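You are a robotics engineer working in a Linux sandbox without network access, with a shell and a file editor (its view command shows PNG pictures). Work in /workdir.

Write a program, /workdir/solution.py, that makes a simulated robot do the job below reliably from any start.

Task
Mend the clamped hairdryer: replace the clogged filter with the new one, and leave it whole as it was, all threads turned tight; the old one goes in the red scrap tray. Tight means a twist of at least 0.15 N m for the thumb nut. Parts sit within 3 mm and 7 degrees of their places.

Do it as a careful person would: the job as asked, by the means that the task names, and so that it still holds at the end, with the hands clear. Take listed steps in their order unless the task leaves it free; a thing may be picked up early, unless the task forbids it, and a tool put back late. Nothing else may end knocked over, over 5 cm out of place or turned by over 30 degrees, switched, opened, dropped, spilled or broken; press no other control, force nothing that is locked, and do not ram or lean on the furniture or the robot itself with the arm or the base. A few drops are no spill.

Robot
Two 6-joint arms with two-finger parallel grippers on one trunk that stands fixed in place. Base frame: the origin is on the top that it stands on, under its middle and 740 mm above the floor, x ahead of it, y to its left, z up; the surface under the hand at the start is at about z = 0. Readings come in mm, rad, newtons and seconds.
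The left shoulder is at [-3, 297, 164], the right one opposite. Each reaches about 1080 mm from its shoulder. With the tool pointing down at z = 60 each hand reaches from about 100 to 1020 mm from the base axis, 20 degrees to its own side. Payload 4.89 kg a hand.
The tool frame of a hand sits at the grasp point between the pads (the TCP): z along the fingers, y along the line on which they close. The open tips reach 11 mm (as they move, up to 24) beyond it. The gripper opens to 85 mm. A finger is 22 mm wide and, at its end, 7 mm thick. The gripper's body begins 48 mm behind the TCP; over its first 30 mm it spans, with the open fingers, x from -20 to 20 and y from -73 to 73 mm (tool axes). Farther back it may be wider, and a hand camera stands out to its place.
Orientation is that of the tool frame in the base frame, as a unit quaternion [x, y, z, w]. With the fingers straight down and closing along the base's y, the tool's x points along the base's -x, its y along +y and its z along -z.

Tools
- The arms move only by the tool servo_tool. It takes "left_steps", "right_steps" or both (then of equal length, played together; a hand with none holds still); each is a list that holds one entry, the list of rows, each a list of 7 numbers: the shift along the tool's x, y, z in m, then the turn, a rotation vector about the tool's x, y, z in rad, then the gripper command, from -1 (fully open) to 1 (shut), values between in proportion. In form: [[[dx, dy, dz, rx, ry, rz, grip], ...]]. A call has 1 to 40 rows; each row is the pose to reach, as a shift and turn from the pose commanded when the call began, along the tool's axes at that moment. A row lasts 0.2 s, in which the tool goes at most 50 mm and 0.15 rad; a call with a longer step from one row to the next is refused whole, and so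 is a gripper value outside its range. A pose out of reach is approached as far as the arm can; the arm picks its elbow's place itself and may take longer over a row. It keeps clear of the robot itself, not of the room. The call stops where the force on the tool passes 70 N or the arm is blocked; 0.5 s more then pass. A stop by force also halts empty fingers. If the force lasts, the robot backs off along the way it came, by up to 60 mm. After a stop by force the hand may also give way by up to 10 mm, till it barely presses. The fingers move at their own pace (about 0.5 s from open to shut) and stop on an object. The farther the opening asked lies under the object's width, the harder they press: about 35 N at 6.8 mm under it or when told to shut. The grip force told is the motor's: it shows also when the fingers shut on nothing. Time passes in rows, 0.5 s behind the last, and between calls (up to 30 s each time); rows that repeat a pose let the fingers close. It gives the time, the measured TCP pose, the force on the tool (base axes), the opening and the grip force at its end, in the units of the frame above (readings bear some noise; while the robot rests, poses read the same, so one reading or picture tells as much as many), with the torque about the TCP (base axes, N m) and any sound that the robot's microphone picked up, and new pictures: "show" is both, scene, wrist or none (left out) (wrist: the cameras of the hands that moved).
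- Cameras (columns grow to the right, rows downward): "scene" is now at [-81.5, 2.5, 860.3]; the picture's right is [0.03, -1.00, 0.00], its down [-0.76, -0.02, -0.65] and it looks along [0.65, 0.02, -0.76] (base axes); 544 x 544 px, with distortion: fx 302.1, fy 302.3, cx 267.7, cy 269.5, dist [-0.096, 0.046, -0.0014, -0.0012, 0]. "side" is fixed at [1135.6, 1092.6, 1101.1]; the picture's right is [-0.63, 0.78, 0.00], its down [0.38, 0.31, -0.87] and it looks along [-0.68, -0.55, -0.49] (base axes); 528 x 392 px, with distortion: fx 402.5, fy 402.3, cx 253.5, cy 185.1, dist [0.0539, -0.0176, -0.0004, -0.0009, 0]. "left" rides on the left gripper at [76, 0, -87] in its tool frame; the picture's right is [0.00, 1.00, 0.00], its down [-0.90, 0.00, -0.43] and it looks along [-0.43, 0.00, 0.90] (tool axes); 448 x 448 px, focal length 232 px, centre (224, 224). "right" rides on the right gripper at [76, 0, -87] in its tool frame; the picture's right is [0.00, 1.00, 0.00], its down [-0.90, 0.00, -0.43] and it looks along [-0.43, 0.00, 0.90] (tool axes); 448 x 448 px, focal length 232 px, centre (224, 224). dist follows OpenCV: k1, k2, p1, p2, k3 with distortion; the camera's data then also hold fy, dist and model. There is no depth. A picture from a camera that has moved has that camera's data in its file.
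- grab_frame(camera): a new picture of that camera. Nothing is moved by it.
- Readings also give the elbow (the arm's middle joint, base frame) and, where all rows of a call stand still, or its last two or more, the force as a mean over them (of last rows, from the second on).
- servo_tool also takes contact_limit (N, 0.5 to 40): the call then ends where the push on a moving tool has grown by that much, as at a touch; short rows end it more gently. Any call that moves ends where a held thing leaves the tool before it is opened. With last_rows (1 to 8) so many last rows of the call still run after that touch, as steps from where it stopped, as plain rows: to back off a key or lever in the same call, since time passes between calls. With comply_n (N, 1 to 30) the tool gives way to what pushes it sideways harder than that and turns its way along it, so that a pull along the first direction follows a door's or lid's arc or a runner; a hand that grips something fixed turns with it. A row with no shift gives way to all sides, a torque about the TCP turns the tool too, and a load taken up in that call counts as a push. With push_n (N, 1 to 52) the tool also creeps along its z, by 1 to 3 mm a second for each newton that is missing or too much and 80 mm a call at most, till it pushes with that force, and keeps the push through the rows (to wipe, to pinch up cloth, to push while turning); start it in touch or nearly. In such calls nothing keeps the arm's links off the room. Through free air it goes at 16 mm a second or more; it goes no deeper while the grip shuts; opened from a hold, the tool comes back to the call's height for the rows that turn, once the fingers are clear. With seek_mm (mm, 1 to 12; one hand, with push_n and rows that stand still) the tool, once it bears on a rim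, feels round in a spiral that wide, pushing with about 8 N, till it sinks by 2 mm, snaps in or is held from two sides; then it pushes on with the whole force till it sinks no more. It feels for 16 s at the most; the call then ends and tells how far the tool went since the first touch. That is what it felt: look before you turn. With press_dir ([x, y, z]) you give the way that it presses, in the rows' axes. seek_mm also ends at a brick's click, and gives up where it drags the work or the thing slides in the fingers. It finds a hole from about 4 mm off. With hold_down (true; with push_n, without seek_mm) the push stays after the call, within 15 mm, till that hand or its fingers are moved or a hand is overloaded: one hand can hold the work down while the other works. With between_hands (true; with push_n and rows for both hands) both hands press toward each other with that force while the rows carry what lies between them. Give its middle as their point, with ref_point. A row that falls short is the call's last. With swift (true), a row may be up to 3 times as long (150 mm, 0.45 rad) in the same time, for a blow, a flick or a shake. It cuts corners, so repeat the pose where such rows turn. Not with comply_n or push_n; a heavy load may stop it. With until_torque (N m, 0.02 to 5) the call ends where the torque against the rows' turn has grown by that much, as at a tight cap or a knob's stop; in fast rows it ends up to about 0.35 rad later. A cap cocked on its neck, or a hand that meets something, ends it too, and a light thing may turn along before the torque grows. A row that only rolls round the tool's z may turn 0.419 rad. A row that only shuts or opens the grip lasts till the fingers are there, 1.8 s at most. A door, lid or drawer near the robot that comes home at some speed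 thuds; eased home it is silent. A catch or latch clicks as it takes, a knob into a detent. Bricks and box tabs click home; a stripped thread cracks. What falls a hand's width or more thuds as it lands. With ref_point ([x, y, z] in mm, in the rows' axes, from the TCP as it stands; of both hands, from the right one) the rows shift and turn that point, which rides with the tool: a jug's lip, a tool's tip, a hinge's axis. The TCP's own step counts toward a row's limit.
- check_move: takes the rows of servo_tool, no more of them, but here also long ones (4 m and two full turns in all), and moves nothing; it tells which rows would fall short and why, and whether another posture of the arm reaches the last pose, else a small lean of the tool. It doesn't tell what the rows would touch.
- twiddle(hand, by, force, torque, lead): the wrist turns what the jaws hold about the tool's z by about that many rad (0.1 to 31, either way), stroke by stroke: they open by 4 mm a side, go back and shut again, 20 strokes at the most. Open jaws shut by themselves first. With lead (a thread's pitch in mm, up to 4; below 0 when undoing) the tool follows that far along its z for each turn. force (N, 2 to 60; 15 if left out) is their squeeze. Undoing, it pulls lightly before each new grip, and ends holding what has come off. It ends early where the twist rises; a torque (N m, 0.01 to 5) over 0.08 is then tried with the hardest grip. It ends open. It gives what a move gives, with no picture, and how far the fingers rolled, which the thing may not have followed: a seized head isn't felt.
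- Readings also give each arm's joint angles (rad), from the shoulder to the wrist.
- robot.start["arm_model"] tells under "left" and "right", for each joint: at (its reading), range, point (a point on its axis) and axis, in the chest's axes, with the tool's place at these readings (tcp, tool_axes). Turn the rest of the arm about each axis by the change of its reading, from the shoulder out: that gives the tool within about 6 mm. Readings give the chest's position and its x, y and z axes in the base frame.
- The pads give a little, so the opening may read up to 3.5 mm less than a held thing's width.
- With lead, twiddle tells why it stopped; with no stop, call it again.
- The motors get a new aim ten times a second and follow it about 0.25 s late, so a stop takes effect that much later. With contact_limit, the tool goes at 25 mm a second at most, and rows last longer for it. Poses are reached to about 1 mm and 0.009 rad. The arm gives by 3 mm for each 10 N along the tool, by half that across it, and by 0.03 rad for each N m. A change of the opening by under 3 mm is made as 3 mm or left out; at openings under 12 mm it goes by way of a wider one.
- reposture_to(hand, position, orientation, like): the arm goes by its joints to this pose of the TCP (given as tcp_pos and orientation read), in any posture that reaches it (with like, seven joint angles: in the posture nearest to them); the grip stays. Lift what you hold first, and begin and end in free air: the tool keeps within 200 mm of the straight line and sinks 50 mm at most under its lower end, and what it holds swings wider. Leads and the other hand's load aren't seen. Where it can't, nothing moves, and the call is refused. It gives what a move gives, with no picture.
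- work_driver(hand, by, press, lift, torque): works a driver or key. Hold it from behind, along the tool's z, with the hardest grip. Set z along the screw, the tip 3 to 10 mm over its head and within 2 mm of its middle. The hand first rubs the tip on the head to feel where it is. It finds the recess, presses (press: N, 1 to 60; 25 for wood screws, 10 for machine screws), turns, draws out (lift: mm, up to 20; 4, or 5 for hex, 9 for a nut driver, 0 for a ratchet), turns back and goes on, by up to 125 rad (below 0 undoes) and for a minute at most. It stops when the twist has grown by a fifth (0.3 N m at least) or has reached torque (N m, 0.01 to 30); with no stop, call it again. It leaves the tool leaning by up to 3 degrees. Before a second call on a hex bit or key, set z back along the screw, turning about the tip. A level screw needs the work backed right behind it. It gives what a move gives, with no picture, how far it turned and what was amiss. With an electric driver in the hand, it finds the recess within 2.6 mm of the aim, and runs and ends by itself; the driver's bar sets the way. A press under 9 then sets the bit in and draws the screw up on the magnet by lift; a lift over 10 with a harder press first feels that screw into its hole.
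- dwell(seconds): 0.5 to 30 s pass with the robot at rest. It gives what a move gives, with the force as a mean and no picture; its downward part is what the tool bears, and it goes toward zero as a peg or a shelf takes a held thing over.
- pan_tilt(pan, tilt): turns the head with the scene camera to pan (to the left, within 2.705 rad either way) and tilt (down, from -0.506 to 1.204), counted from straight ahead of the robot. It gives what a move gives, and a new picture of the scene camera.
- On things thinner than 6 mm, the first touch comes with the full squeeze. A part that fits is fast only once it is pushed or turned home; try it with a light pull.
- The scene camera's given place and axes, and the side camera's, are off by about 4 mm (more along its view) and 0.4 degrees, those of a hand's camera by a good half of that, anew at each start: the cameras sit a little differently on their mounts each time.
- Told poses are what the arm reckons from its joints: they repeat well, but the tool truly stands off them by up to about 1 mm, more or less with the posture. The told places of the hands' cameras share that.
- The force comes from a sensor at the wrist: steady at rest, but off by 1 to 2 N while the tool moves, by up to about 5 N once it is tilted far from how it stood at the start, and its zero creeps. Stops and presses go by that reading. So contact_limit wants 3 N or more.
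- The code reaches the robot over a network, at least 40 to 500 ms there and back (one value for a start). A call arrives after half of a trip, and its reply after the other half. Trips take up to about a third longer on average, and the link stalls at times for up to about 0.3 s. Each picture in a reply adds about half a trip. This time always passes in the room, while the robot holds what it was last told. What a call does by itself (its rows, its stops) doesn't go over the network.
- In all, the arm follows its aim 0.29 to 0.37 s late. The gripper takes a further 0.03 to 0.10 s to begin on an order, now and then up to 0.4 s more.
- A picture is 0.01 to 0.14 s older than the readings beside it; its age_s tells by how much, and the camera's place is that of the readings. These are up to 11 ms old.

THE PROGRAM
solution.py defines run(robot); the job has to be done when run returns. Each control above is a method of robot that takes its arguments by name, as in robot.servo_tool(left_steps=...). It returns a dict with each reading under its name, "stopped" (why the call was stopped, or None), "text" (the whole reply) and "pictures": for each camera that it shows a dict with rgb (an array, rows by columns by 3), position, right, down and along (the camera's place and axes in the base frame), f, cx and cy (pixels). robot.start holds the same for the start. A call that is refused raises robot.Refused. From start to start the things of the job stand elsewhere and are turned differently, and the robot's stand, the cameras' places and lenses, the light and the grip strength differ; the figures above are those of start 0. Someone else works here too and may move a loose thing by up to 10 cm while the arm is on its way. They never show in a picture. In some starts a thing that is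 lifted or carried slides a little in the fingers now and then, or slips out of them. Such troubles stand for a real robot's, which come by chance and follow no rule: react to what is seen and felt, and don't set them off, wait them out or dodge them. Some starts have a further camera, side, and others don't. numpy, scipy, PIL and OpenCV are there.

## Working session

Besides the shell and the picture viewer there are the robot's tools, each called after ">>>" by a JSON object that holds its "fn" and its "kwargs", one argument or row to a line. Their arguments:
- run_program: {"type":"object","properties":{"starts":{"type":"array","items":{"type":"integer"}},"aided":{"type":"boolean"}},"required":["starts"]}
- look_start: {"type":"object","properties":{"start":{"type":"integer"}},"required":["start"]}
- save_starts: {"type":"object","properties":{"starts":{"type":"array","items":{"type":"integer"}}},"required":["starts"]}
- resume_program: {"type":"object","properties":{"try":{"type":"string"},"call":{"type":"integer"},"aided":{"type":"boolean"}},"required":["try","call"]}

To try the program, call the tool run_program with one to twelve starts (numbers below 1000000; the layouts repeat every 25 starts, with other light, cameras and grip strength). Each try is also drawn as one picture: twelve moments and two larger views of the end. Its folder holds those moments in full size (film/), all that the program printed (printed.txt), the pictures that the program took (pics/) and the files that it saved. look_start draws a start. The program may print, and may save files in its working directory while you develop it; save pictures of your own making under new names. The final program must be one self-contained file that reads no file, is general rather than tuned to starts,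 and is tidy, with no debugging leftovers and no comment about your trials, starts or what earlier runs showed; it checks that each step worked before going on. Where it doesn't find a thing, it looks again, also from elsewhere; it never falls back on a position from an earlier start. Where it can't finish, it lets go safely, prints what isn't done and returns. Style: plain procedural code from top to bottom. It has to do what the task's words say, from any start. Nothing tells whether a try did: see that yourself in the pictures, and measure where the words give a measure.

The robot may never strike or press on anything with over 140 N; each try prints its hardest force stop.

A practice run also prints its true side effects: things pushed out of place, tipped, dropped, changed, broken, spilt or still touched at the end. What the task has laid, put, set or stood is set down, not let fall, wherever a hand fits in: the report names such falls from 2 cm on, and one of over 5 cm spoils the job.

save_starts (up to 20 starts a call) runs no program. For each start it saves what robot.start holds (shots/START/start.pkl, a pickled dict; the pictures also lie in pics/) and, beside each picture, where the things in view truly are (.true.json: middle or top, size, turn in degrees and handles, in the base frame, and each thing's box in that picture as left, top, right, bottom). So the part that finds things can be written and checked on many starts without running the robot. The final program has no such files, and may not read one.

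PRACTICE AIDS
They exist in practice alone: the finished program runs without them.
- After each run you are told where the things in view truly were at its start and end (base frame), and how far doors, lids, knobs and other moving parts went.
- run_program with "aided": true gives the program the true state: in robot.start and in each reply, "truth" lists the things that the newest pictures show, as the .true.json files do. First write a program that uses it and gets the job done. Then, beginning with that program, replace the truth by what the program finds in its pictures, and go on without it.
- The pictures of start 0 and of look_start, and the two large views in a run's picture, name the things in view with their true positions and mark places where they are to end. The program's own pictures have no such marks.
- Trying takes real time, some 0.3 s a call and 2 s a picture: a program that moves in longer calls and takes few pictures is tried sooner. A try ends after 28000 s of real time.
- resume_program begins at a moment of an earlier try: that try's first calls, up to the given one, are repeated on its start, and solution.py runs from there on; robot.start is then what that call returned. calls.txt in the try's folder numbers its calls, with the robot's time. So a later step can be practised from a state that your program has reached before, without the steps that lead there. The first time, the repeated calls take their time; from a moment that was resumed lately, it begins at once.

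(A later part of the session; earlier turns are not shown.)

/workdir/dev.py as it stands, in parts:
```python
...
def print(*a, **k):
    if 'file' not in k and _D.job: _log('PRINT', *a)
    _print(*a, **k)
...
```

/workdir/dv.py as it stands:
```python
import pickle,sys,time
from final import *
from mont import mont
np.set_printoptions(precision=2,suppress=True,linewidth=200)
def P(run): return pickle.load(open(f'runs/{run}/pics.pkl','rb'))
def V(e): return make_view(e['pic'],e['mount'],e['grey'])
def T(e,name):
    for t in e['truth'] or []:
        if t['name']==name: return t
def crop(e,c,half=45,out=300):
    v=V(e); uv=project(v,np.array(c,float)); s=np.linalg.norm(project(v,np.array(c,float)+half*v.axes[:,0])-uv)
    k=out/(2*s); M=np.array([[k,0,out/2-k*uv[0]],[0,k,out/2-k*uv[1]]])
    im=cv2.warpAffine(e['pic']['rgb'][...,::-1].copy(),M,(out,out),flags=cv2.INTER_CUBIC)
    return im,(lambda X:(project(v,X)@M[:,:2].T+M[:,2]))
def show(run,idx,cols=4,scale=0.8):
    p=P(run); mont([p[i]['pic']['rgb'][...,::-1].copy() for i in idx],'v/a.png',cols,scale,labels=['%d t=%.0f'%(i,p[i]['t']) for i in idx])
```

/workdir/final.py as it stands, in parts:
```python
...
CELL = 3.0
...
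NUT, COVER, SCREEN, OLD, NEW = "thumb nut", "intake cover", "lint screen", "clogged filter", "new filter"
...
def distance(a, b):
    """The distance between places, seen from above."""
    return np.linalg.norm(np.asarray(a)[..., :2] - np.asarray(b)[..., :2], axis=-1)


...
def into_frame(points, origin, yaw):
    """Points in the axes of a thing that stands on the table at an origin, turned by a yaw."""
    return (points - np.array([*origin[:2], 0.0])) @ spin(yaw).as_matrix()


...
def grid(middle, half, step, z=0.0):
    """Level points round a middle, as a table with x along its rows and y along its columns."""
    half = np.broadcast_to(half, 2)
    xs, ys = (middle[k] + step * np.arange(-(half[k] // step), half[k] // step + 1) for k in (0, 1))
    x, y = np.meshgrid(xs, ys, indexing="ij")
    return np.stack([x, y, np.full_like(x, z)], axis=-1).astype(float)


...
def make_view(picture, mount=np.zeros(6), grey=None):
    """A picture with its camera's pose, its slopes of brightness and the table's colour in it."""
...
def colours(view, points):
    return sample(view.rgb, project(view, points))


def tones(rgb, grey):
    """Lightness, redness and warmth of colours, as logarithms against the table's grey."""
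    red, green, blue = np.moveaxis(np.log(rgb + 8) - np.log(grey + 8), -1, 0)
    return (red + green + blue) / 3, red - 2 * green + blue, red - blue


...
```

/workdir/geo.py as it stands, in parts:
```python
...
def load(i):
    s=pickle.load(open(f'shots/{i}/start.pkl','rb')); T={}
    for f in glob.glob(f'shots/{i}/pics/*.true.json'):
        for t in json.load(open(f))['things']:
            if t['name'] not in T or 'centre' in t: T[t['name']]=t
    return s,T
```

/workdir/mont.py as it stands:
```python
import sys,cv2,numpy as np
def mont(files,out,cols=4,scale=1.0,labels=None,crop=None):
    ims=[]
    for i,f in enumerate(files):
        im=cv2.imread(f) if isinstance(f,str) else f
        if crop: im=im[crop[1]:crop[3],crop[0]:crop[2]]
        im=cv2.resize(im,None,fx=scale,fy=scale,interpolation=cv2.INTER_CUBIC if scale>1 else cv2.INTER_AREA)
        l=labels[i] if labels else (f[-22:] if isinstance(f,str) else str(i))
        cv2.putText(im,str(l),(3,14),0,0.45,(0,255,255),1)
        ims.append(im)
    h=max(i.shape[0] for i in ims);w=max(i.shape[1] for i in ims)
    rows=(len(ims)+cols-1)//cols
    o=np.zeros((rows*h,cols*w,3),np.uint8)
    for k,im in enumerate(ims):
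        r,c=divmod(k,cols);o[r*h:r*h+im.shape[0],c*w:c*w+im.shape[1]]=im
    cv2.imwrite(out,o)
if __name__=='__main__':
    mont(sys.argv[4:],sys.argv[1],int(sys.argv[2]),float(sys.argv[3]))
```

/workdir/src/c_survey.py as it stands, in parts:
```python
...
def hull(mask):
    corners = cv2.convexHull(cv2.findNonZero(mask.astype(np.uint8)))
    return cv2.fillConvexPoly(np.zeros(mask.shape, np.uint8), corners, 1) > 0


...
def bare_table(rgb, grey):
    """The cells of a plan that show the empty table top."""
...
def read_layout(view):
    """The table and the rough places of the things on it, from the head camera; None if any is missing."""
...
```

View /workdir/runs/027_start1004/pics/000_scene.png

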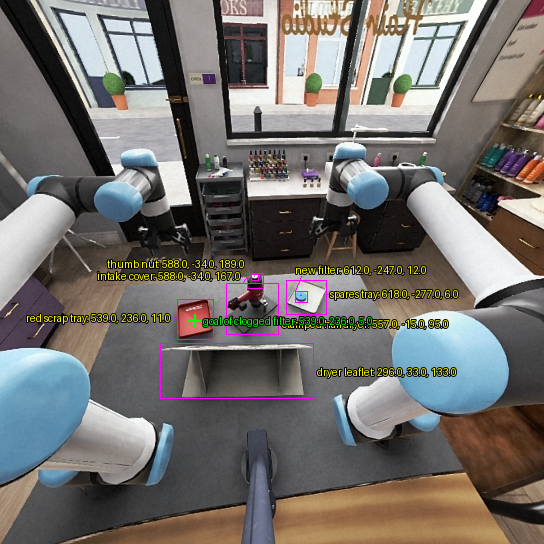

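```bash
cd /workdir && cat > t20.py <<'EOF'
from dv import *
import glob,json,os
E=[]
for d in sorted(glob.glob('shots/*'),key=lambda d:int(d[6:])):
    n=int(d[6:]); st=pickle.load(open(d+'/start.pkl','rb')); L=read_layout(make_view(st['pictures']['scene']))
    tr={}
    for f in glob.glob(d+'/pics/*.true.json'):
        for t in json.load(open(f))['things']:
            if 'centre' in t: tr[t['name']]=t
    if L is None: print(n,'none'); continue
    e=[distance(L.axis,tr[NUT]['centre']) if NUT in tr else np.nan, distance(L.scrap,tr['red scrap tray']['centre']) if 'red scrap tray' in tr else np.nan, distance(L.spare,tr[NEW]['centre']) if NEW in tr else np.nan]
    if 'dryer leaflet' in tr:
        t=tr['dryer leaflet']; q=into_frame(np.array(t['centre']),L.leaflet.middle,L.leaflet.yaw); e+=[q[0],q[1],np.degrees(L.leaflet.yaw)-(t['yaw']-90)]
    else: e+=[np.nan]*3
    E.append([n,*e,(L.inland>0).sum()*9/1e4])
E=np.array(E); print(len(E)); print('min',np.nanmin(E,0)); print('med',np.nanmedian(E,0)); print('max',np.nanmax(E,0))
print(E[(E[:,1]>45)|(E[:,2]>25)|(E[:,3]>20)|(abs(E[:,4]-np.nanmedian(E[:,4]))>22)|(abs(E[:,6])>7)].round(0))
EOF
python t20.py
```

```text
1011 none
83
min [   0.      7.      0.8     3.35 -123.53  -57.69   -3.41   52.64]
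med [1019.     25.81   12.28   11.97 -107.58    4.51   -1.     69.14]
max [1062.    191.22   50.6    60.71  -87.73   84.91    1.81   79.68]
[[  17.   25.   nan   31. -112.   85.    1.   78.]
 [  20.   18.   nan   28. -111.  -19.   -0.   72.]
 [1000.   28.   nan   22. -115.   -3.   -1.   75.]
 [1001.   40.   29.   24. -113.  -18.   -0.   65.]
 [1003.   72.   12.    6. -110.  -10.   -2.   68.]
 [1008.  191.   51.   61.   nan   nan   nan   75.]
 [1013.   35.   28.   19. -116.    6.    1.   63.]
 [1018.   24.   21.   21. -112.   -6.    1.   77.]
 [1020.   24.   19.   24.   nan   nan   nan   71.]
 [1021.   53.   12.    6.   nan   nan   nan   66.]
 [1025.   24.   24.   21. -118.    7.   -1.   80.]
 [1033.   22.   27.   25.   nan   nan   nan   69.]
 [1042.   25.   19.   21. -124.   11.    1.   75.]
 [1049.   20.   25.   25. -115.   -3.   -2.   71.]
 [1051.   34.   22.   25. -119.   12.   -0.   65.]
 [1052.   19.   14.   20. -110.   -0.   -2.   70.]
 [1059.   21.   nan   22. -110.   14.   -1.   80.]]
```

```bash
cd /workdir && cat > t21.py <<'EOF'
from dv import *
import glob,json
ims=[];labs=[]
for n in map(int,sys.argv[1:]):
    st=pickle.load(open(f'shots/{n}/start.pkl','rb')); p=st['pictures']['scene']; v=make_view(p); L=read_layout(v)
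    places=grid((480,0),(400,800),CELL); c=colours(v,places); rgb=c.astype(np.uint8)[...,::-1].copy()
    grey = np.median(colours(v, grid((530, 0), (130, 480), 10)), axis=(0, 1)); _,red,_=tones(c,grey); table=bare_table(c,grey)
    for m,col in ((hull(table) if table.any() else table,(0,0,255)),(table,(0,255,0)),(red>0.25,(255,0,255))):
        cv2.drawContours(rgb,cv2.findContours(m.astype(np.uint8),cv2.RETR_LIST,cv2.CHAIN_APPROX_NONE)[0],-1,col,1)
    print(n,grey,{k:p[k] for k in p if k!='rgb'},L and (L.axis,L.scrap,L.spare))
    print([(t['name'],t.get('centre')) for t in json.load(open(f'shots/{n}/pics/000_scene.true.json'))['things']])
    ims+=[cv2.resize(p['rgb'][...,::-1],(533,533))[100:367].copy(),rgb[::-1,::-1].copy()]; labs+=[str(n)]*2
mont(ims,'v/a.png',2,1.1,labels=labs)
EOF
python t21.py 1008 1011 1003 | cut -c1-420
```

```text
1008 [108.24 108.59 119.75] {'position': array([1863.3, 1894.1,  940.9]), 'right': array([-0.64,  0.76,  0.  ]), 'down': array([ 0.2 ,  0.17, -0.97]), 'along': array([-0.74, -0.62, -0.26]), 'f': 488.8, 'cx': 267.7, 'cy': 269.5, 'fy': 489.1, 'dist': array([-0.1 ,  0.05, -0.  , -0.  ,  0.  ]), 'model': 'radial', 'age_s': 0.054} (array([606.94,  81.4 ]), array([484.29, 243.39,   0.  ]), array([ 466.81, -287.77,    0.  ]
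[('clamped hairdryer', [528.0, -52.0, 95.0]), ('new filter', [495.0, -234.0, 12.0]), ('lint screen', [506.0, -81.0, 172.0]), ('intake cover', [506.0, -81.0, 167.0]), ('thumb nut', [506.0, -81.0, 189.0]), ('red scrap tray', None), ('spares tray', [535.0, -277.0, 6.0]), ('red scrap tray', [517.0, 282.0, 11.0])]
1011 [145.22 137.73 138.52] {'position': array([ 719.8, -256. , 1561.9]), 'right': array([0.16, 0.99, 0.  ]), 'down': array([ 0.77, -0.13, -0.63]), 'along': array([-0.62,  0.1 , -0.78]), 'f': 258.6, 'cx': 267.7, 'cy': 269.5, 'fy': 258.7, 'dist': array([-0.1 ,  0.05, -0.  , -0.  ,  0.  ]), 'model': 'radial', 'age_s': 0.049} None
[('clamped hairdryer', [454.0, -114.0, 95.0]), ('new filter', [517.0, -332.0, 12.0]), ('lint screen', [457.0, -151.0, 172.0]), ('intake cover', [457.0, -151.0, 167.0]), ('thumb nut', [457.0, -151.0, 189.0]), ('red scrap tray', None), ('red scrap tray', [511.0, 178.0, 11.0])]
1003 [132.22 138.25 155.09] {'position': array([ 716.7, -237.1, 1503. ]), 'right': array([0.35, 0.94, 0.  ]), 'down': array([ 0.7 , -0.26, -0.66]), 'along': array([-0.62,  0.23, -0.75]), 'f': 282.2, 'cx': 267.7, 'cy': 269.5, 'fy': 282.4, 'dist': array([-0.1 ,  0.05, -0.  , -0.  ,  0.  ]), 'model': 'radial', 'age_s': 0.075} (array([437.16, 117.61]), array([477.39, 359.7 ,   0.  ]), array([ 464.03, -142.28,    0.  ]))
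[('clamped hairdryer', [420.0, 84.0, 95.0]), ('new filter', [467.0, -148.0, 12.0]), ('lint screen', [424.0, 47.0, 172.0]), ('intake cover', [424.0, 47.0, 167.0]), ('thumb nut', [424.0, 47.0, 189.0]), ('red scrap tray', None), ('red scrap tray', [478.0, 348.0, 11.0]), ('dryer leaflet', [210.0, 84.0, 133.0])]
```

View /workdir/v/a.png

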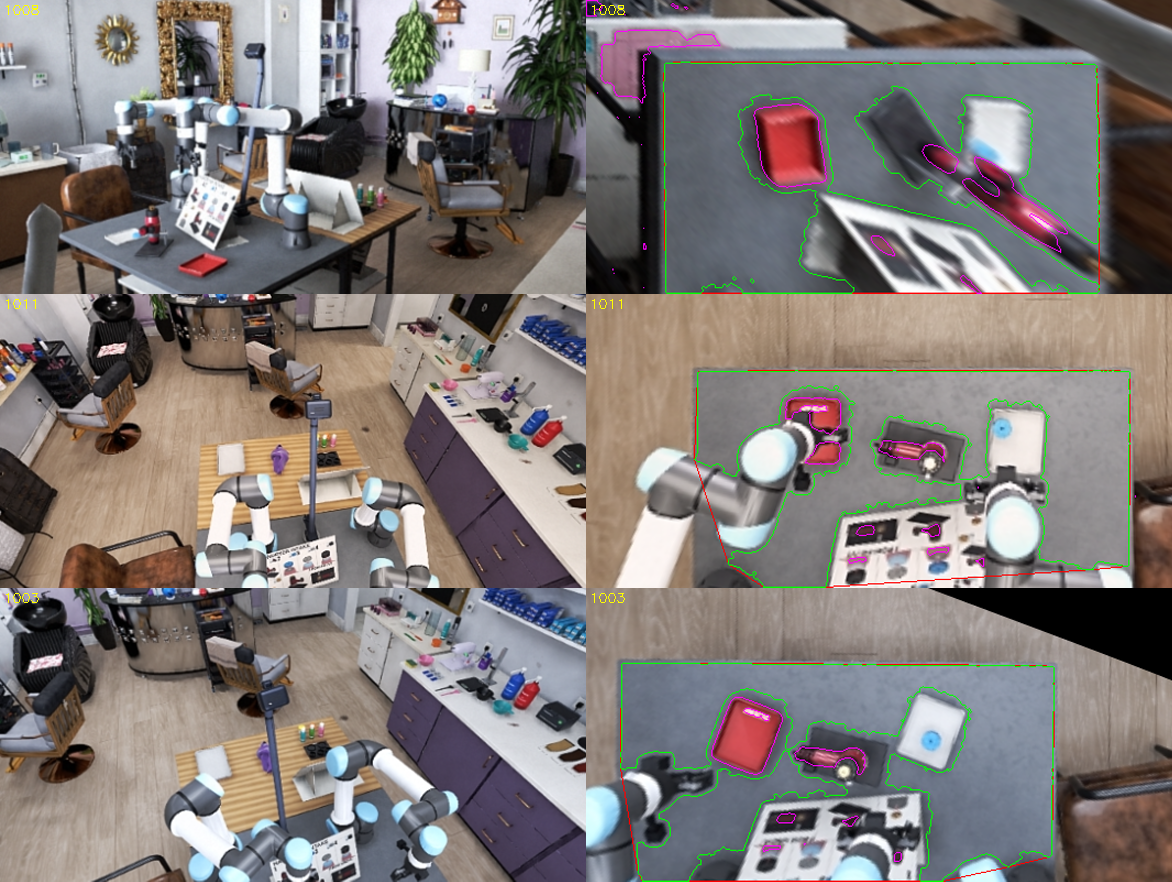

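```bash
cd /workdir && python - <<'EOF'
from dv import *
import glob
np.set_printoptions(precision=2)
for d in sorted(glob.glob('shots/*'),key=lambda d:int(d[6:])):
    n=int(d[6:]); st=pickle.load(open(d+'/start.pkl','rb')); p=st['pictures']['scene']
    odd=np.linalg.norm(p['position']-np.array([-81,0,860]))>80
    if odd or n in(0,1000): print(n,np.round(p['position']),p['along'],round(p['f']),p['rgb'].shape,st.get('head pan, tilt'),list(st['pictures']),st.get('chest position'))
print([k for k in st]); 
print(pickle.load(open('shots/1008/start.pkl','rb'))['text'][:1500])
S=[pickle.load(open(d+'/start.pkl','rb')) for d in glob.glob('shots/*')]
for k in ('left_tcp_pos','right_tcp_pos','chest position'):
    a=np.array([s[k] for s in S]); print(k,a.min(0),a.max(0))
a=np.array([[s['pictures'][c]['f'] for c in('scene','left','right')] for s in S]); print(a.min(0),a.max(0))
print(set((c,s['pictures'][c]['rgb'].shape,'dist' in s['pictures'][c]) for s in S for c in s['pictures']))
for c in('left','right'):
    a=np.array([np.r_[Rotation.from_quat(s[c+'_orientation']).apply(s['pictures'][c]['position']-np.array(s[c+'_tcp_pos']),inverse=True),Rotation.from_quat(s[c+'_orientation']).apply(s['pictures'][c]['along'],inverse=True)] for s in S]); print(c,a.min(0),a.max(0))
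a=np.array([s['pictures']['side']['position'] for s in S if 'side' in s['pictures']]); print(len(a),len(S),a.min(0),a.max(0))
EOF
```

```text
0 [-82.   2. 860.] [ 0.65  0.02 -0.76] 302 (544, 544, 3) [0.033, 0.859] ['scene', 'right', 'left', 'side'] [0.1, 0.1, 164.1]
1000 [-82.   6. 860.] [ 0.65  0.05 -0.76] 293 (544, 544, 3) [0.072, 0.857] ['scene', 'right', 'left', 'side'] [0.2, -0.0, 163.9]
1003 [ 717. -237. 1503.] [-0.62  0.23 -0.75] 282 (544, 544, 3) None ['scene', 'right', 'left', 'side'] [-0.2, -0.2, 164.1]
1008 [1863. 1894.  941.] [-0.74 -0.62 -0.26] 489 (544, 544, 3) None ['scene', 'right', 'left', 'side'] [-0.1, 0.0, 163.9]
1011 [ 720. -256. 1562.] [-0.62  0.1  -0.78] 259 (544, 544, 3) None ['scene', 'right', 'left', 'side'] [0.1, 0.2, 164.0]
['stopped', 'text', 'time', 'left_tcp_pos', 'left_orientation', 'left_wrist_force', 'left_torque', 'left_width', 'left_grip_force', 'left_joint angles', 'left_elbow', 'right_tcp_pos', 'right_orientation', 'right_wrist_force', 'right_torque', 'right_width', 'right_grip_force', 'right_joint angles', 'right_elbow', 'chest position', 'chest axes', 'head pan, tilt', 'pictures', 'arm_model']
time: 0.0
left_tcp_pos: [518.1, 216.0, 410.2]
left_orientation: [0.0, 1.0, 0.0, 0.0]
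left_wrist_force: [-0.5, 0.1, -0.2]
left_torque: [-0.02, -0.06, 0.0]
left_width: 85.1
left_grip_force: 0.0
left_joint angles: [0.148, -0.009, 0.0, 1.417, 1.408, 1.571, 0.148]
left_elbow: [55.0, 414.0, 589.0]
right_tcp_pos: [493.3, -267.8, 369.1]
right_orientation: [0.0, 1.0, 0.0, 0.0]
right_wrist_force: [-0.2, 0.1, 0.0]
right_torque: [-0.03, -0.01, 0.0]
right_width: 85.1
right_grip_force: 0.1
right_joint angles: [0.042, -0.122, 0.0, 1.628, 1.504, 1.571, 0.042]
right_elbow: [8.0, -414.9, 586.1]
chest position: [-0.1, 0.0, 163.9]
chest axes: [[1.0, 0.0, 0.0], [0.0, 1.0, 0.0], [0.0, 0.0, 1.0]]
left_tcp_pos [368.8  33.  350.6] [582.2 358.1 459. ]
right_tcp_pos [ 379.  -475.3  350.8] [611.2 -70.4 458.3]
chest position [ -0.2  -0.2 163.7] [  0.2   0.3 164.4]
[229.4 232.5 232.5] [488.8 232.5 232.5]
{('scene', (544, 544, 3), True), ('side', (392, 528, 3), True), ('right', (448, 448, 3), False), ('left', (448, 448, 3), False)}
left [ 76.08  -0.7  -88.1   -0.43  -0.     0.9 ] [ 77.4    0.11 -87.25  -0.43   0.     0.9 ]
right [ 75.4    0.3  -86.    -0.43  -0.     0.9 ] [ 76.97   0.9  -83.2   -0.43   0.     0.9 ]
84 84 [-2360.7 -2600.7   631.5] [1603.  2177.5 1602.7]
```

```bash
cd /workdir && cat mk.sh && wc -l src/*.py && cat src/a_head.py src/c_survey.py
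```

```text
#!/bin/sh
cat src/a_head.py src/b_vision.py src/c_survey.py src/d_motion.py src/e_find.py src/f_grasp.py src/g_steps.py > final.py
cat final.py "$@" > solution.py
python -m pyflakes final.py 2>/dev/null; python -c "import solution"; wc -l final.py
  150 src/a_head.py
  240 src/b_vision.py
  100 src/c_survey.py
  166 src/d_motion.py
  264 src/e_find.py
  160 src/f_grasp.py
  442 src/g_steps.py
 1522 total
"""Change the intake filter of the clamped hairdryer.

On the dryer's upright stud sit, from below: filter, lint screen, intake cover and
thumb nut. They are taken off one by one, the clogged filter goes to the scrap tray,
and the stack is built up again on the new filter. Every step begins by looking for
its part and is repeated until the part is seen where it belongs.

Lengths are in mm, angles in rad, places in the base frame.
"""
from itertools import product
from types import SimpleNamespace

import cv2
import numpy as np
from scipy.optimize import least_squares, minimize
from scipy.spatial.transform import Rotation

UP = np.array([0.0, 0.0, 1.0])
UPRIGHT = Rotation.identity()
FLIP = Rotation.from_rotvec([np.pi, 0, 0])
FINGERS_DOWN = Rotation.from_quat([0, 1, 0, 0])
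CAMERA = np.array([76.0, 0.0, -87.0])  # a hand's camera in its tool frame
SIDE = {"left": 1, "right": -1}
OTHER = {"left": "right", "right": "left"}
SHOULDERS = {hand: np.array([60.0, 420.0 * side, 164.0]) for hand, side in SIDE.items()}
FOLD, STRETCH = 170.0, 765.0  # the least and the greatest distance from shoulder to wrist
TRAVEL_HEIGHT, CARRY_HEIGHT = 238.0, 78.0
BYWAY = 72.0  # how far from the dryer's axis a carried part is clear of the barrel
DRAG = 70.0  # how far a part is drawn out of a cramped place
CELL = 3.0
YAWS = sorted(np.arange(-12, 12) * np.pi / 12, key=abs)

NUT, COVER, SCREEN, OLD, NEW = "thumb nut", "intake cover", "lint screen", "clogged filter", "new filter"
FOAM = (OLD, NEW)

# seat: height of the part's underside on the dryer. rings: the circles on its face, rim first.
# reach: how far its middle lies beyond the TCP when it is held. shut: the opening asked for to
# hold it; foam is held lightly, as its hole narrows in a grip. lightness, warmth: see tones().
PARTS = {
    NUT: SimpleNamespace(radius=13.3, height=14.0, seat=182.0, rings=(13.1, 3.0),
                         reach=19.0, shut=19.0, lightness=(-1.2, 1.2), warmth=(0.08, 1.5)),
    COVER: SimpleNamespace(radius=29.6, height=30.0, seat=152.0, rings=(28.0, 23.9, 3.3),
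                           reach=15.0, shut=52.0, lightness=(-2.5, -0.25), warmth=(-0.25, 0.25)),
    SCREEN: SimpleNamespace(radius=26.0, height=10.0, seat=167.0, rings=(25.8, 23.2, 7.0, 3.2),
                            reach=17.5, shut=44.0, lightness=(-0.8, 0.7), warmth=(-0.2, 0.15)),
    OLD: SimpleNamespace(radius=26.0, height=15.0, seat=152.0, rings=(25.4, 3.25),
                         reach=16.5, shut=43.0, lightness=(-0.75, 0.55), warmth=(0.0, 0.45)),
    NEW: SimpleNamespace(radius=26.0, height=15.0, seat=152.0, rings=(25.4, 3.25),
                         reach=16.5, shut=43.0, lightness=(-1.0, 0.8), warmth=(-2.0, -0.25)),
}
COVER_MOUTH = (29.6, 27.5)
COLLAR_RADIUS, COLLAR_HEIGHT = 9.0, 4.0  # under the nut's knurled body
STUD_RADIUS, STUD_TOP, NUT_TOP = 2.5, 190.0, 196.0
NUT_LEAD_IN = 7.3  # the nut is over the stud's tip once it is less than this above its seat

# The dryer in its own frame (x along the handle): rods, each from one ball (x, y, z, radius) to another.
HANDLE_HEIGHT = 115.0
DRYER_RODS = np.array([
    ((0, 0, 15, 23), (0, 0, 66, 34)), ((0, 0, 66, 34), (0, 0, 120, 41)), ((0, 0, 120, 41), (0, 0, 190, 34)),  # barrel
    ((0, 0, HANDLE_HEIGHT, 19), (130, 0, HANDLE_HEIGHT, 28)), ((92, 29, 110, 23), (106, 29, 110, 23)),  # handle, plug
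    ((0, 55, 0, 11), (0, 55, 80, 11)), ((0, 25, 66, 16), (0, 56, 66, 16))])  # clamp
PLATE_MIDDLE, PLATE_HALF, PLATE_TOP = np.array([35.0, 12.0]), np.array([105.0, 60.0]), 10.0

TRAY_HALF, TRAY_FLOOR = np.array([85.0, 70.0]), 5.0
TRAY_RIMS = {"scrap": 22.0, "spares": 12.0}
LEAFLET_LEAN, LEAFLET_HEIGHT = 0.52, 265.0


class Mishap(Exception):
    """A step went wrong and can be tried again."""


class Blocked(Mishap):
    """The hand could not go the way that was chosen."""


class Trouble(Exception):
    """The job cannot go on."""


# ---------------------------------------------------------------- geometry

def wrap(angle):
    return (angle + np.pi) % (2 * np.pi) - np.pi


def distance(a, b):
    """The distance between places, seen from above."""
    return np.linalg.norm(np.asarray(a)[..., :2] - np.asarray(b)[..., :2], axis=-1)


def spin(angle):
    return Rotation.from_rotvec(angle * UP)


def into_frame(points, origin, yaw):
    """Points in the axes of a thing that stands on the table at an origin, turned by a yaw."""
    return (points - np.array([*origin[:2], 0.0])) @ spin(yaw).as_matrix()


def outside_rectangle(points, half):
    """The signed distance, seen from above, to a rectangle round the origin."""
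    beyond = abs(points[..., :2]) - half
    return np.linalg.norm(np.maximum(beyond, 0), axis=-1) + np.minimum(beyond.max(axis=-1), 0)


def grid(middle, half, step, z=0.0):
    """Level points round a middle, as a table with x along its rows and y along its columns."""
    half = np.broadcast_to(half, 2)
    xs, ys = (middle[k] + step * np.arange(-(half[k] // step), half[k] // step + 1) for k in (0, 1))
    x, y = np.meshgrid(xs, ys, indexing="ij")
    return np.stack([x, y, np.full_like(x, z)], axis=-1).astype(float)


def arc(radius, z, angles):
    """Points of a level circle and its tangents there."""
    cos, sin = np.cos(angles), np.sin(angles)
    return np.stack([radius * cos, radius * sin, z + 0 * cos], axis=1), np.stack([-sin, cos, 0 * cos], axis=1)


def circle(radius, z=0.0, count=40):
    return arc(radius, z, 2 * np.pi * np.arange(count) / count)


def line(start, end, count):
    """Points of a straight line and its direction at each."""
    way = np.subtract(end, start)
    return np.linspace(start, end, count), np.tile(way / np.linalg.norm(way), (count, 1))


def join(edges):
    return np.concatenate([edge[0] for edge in edges]), np.concatenate([edge[1] for edge in edges])


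def turned(edges, turn):
    return turn.apply(edges[0]), turn.apply(edges[1])


def make_pose(middle, turn=UPRIGHT, score=0.0):
    """Where a part's middle is, how it is turned, and how well the pictures bear that out."""
    return SimpleNamespace(middle=np.array(middle, float), turn=turn, score=score)


def tilt(turn):
    return np.arccos(np.clip(turn.apply(UP)[2], -1, 1))


def rest_height(name, turn):
    """The height of a part's middle over its lowest point."""
    return PARTS[name].height / 2 * abs(np.cos(tilt(turn))) + PARTS[name].radius * np.sin(tilt(turn))


# ---------------------------------------------------------------- the table in pictures

def clearance(mask):
    """How far each cell of a plan's mask lies inside it."""
    return CELL * cv2.distanceTransform(np.pad(mask, 1).astype(np.uint8), cv2.DIST_L2, 5)[1:-1, 1:-1]


def patches(mask, least, most=np.inf):
    """The connected patches of a plan's mask whose area lies between two bounds."""
    _, labels, sizes, _ = cv2.connectedComponentsWithStats(mask.astype(np.uint8), connectivity=4)
    areas = sizes[:, cv2.CC_STAT_AREA] * CELL ** 2
    return [labels == k for k in range(1, len(areas)) if least < areas[k] < most]


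def hull(mask):
    corners = cv2.convexHull(cv2.findNonZero(mask.astype(np.uint8)))
    return cv2.fillConvexPoly(np.zeros(mask.shape, np.uint8), corners, 1) > 0


def plan_values(plan, places, points):
    """What a plan, laid out on these places, holds at some points."""
    cells = np.round((points[..., :2] - places[0, 0, :2]) / CELL).astype(int)
    cells = np.clip(cells, 0, np.array(plan.shape) - 1)
    return plan[cells[..., 0], cells[..., 1]]


def bare_table(rgb, grey):
    """The cells of a plan that show the empty table top."""
    lightness, _, warmth = tones(cv2.GaussianBlur(rgb, (0, 0), 1.2), grey)
    slope = sum(cv2.Sobel(tone, -1, k, 1 - k, scale=1 / 8) ** 2 for tone in (lightness, warmth) for k in (0, 1))
    smooth = (slope < 0.025 ** 2) & (abs(lightness) < 0.6) & (abs(warmth) < 0.17)
    wide = np.any([np.zeros_like(smooth)] + patches(clearance(smooth) > 12, 40000), axis=0)
    return smooth & (cv2.dilate(wide.astype(np.uint8), cv2.getStructuringElement(cv2.MORPH_ELLIPSE, (11, 11))) > 0)


def read_leaflet(table, places, axis):
    """The foot of the leaflet's board: a long line with free table beyond it and none before it."""
    middles = grid((axis[0] - 190, axis[1]), (130, 180), 9).reshape(-1, 1, 3)
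    before, beyond = grid((-36, 0), (27, 216), 27).reshape(-1, 3), grid((12, 0), (0, 180), 18).reshape(-1, 3)
    found = []
    for yaw in np.arange(-0.5, 0.51, 0.05):
        free = [plan_values(table, places, middles + spin(yaw).apply(strip)).mean(axis=1) for strip in (before, beyond)]
        scores = free[1] - 2 * free[0]
        found.append(SimpleNamespace(middle=middles[scores.argmax(), 0], yaw=yaw, score=scores.max()))
    return max(found, key=lambda foot: foot.score)


def read_layout(view):
    """The table and the rough places of the things on it, from the head camera; None if any is missing."""
    places = grid((480, 0), (400, 800), CELL)
    rgb = colours(view, places)
    grey = np.median(colours(view, grid((530, 0), (130, 480), 10)), axis=(0, 1))
    _, redness, warmth = tones(rgb, grey)
    table = bare_table(rgb, grey)
    if table.sum() * CELL ** 2 < 150000:
        return None
    top = hull(table)

    red = clearance(cv2.morphologyEx((top & (redness > 0.3)).astype(np.uint8), cv2.MORPH_CLOSE, np.ones((7, 7))))
    dryer = places[(redness > 0.25) & (clearance(red < 48) > 70) & (clearance(~top) < 100)]
    spares = [places[patch].mean(axis=0) for patch in patches(warmth < -0.35, 1200, 5000)
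              if clearance(top)[patch].min() > 20]
    if red.max() < 52 or len(dryer) * CELL ** 2 < 1500 or not spares:
        return None
    axis = np.median(dryer, axis=0)
    axis = (axis + (view.eye - axis) * HANDLE_HEIGHT / view.eye[2])[:2]
    return SimpleNamespace(
        places=places, room=clearance(table), inland=clearance(top), axis=axis,
        scrap=places[red > red.max() - 6].mean(axis=0), spare=min(spares, key=lambda place: distance(place, axis)),
        leaflet=read_leaflet(table, places, axis))


def read_tray(view, kind, guess, half):
    """A tray's middle and turn, from its rim near a guess; None if it doesn't show."""
    x, y, z = *(TRAY_HALF - 1), TRAY_RIMS[kind]
    rim = join([line((-x + 18, side * y, z), (x - 18, side * y, z), 10) for side in (-1, 1)]
               + [line((side * x, -y + 18, z), (side * x, y - 18, z), 8) for side in (-1, 1)])
    places = grid(guess, half, 3.0)
    redness, lightness = (tones(colours(view, places + TRAY_FLOOR * UP), view.grey)[k] for k in (1, 0))
    places = places[redness > 0.25] if kind == "scrap" else places[(lightness > 0) | (redness < -0.25)]
    if len(places) == 0:
        return None
    place, _, yaw = max(((*best_place(view, turned(rim, spin(yaw)), places), yaw)
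                         for yaw in np.arange(-np.pi / 2, np.pi / 2, 0.06)), key=lambda found: found[1])

    def score(offsets):
        return edge_score(view, turned(rim, spin(yaw + offsets[3])), place + offsets[:3])[0]

    offsets = climb(score, (1, 1, 0, 0.02))
    return SimpleNamespace(middle=place + offsets[:3], yaw=yaw + offsets[3]) if score(offsets) > 0.4 else None


def read_handle(views, axis):
    """The direction from the dryer's axis in which all views show its red handle."""
    yaws = np.arange(0, 2 * np.pi, 0.03)
    points = np.array([*axis, 0]) + np.stack([arc(radius, HANDLE_HEIGHT + 10, yaws)[0] for radius in (50, 65, 80)])
    red = np.mean([tones(colours(view, points), view.grey)[1] > 0.3 for view in views], axis=(0, 1))
    return np.angle(np.sum(red ** 4 * np.exp(1j * yaws)))
```

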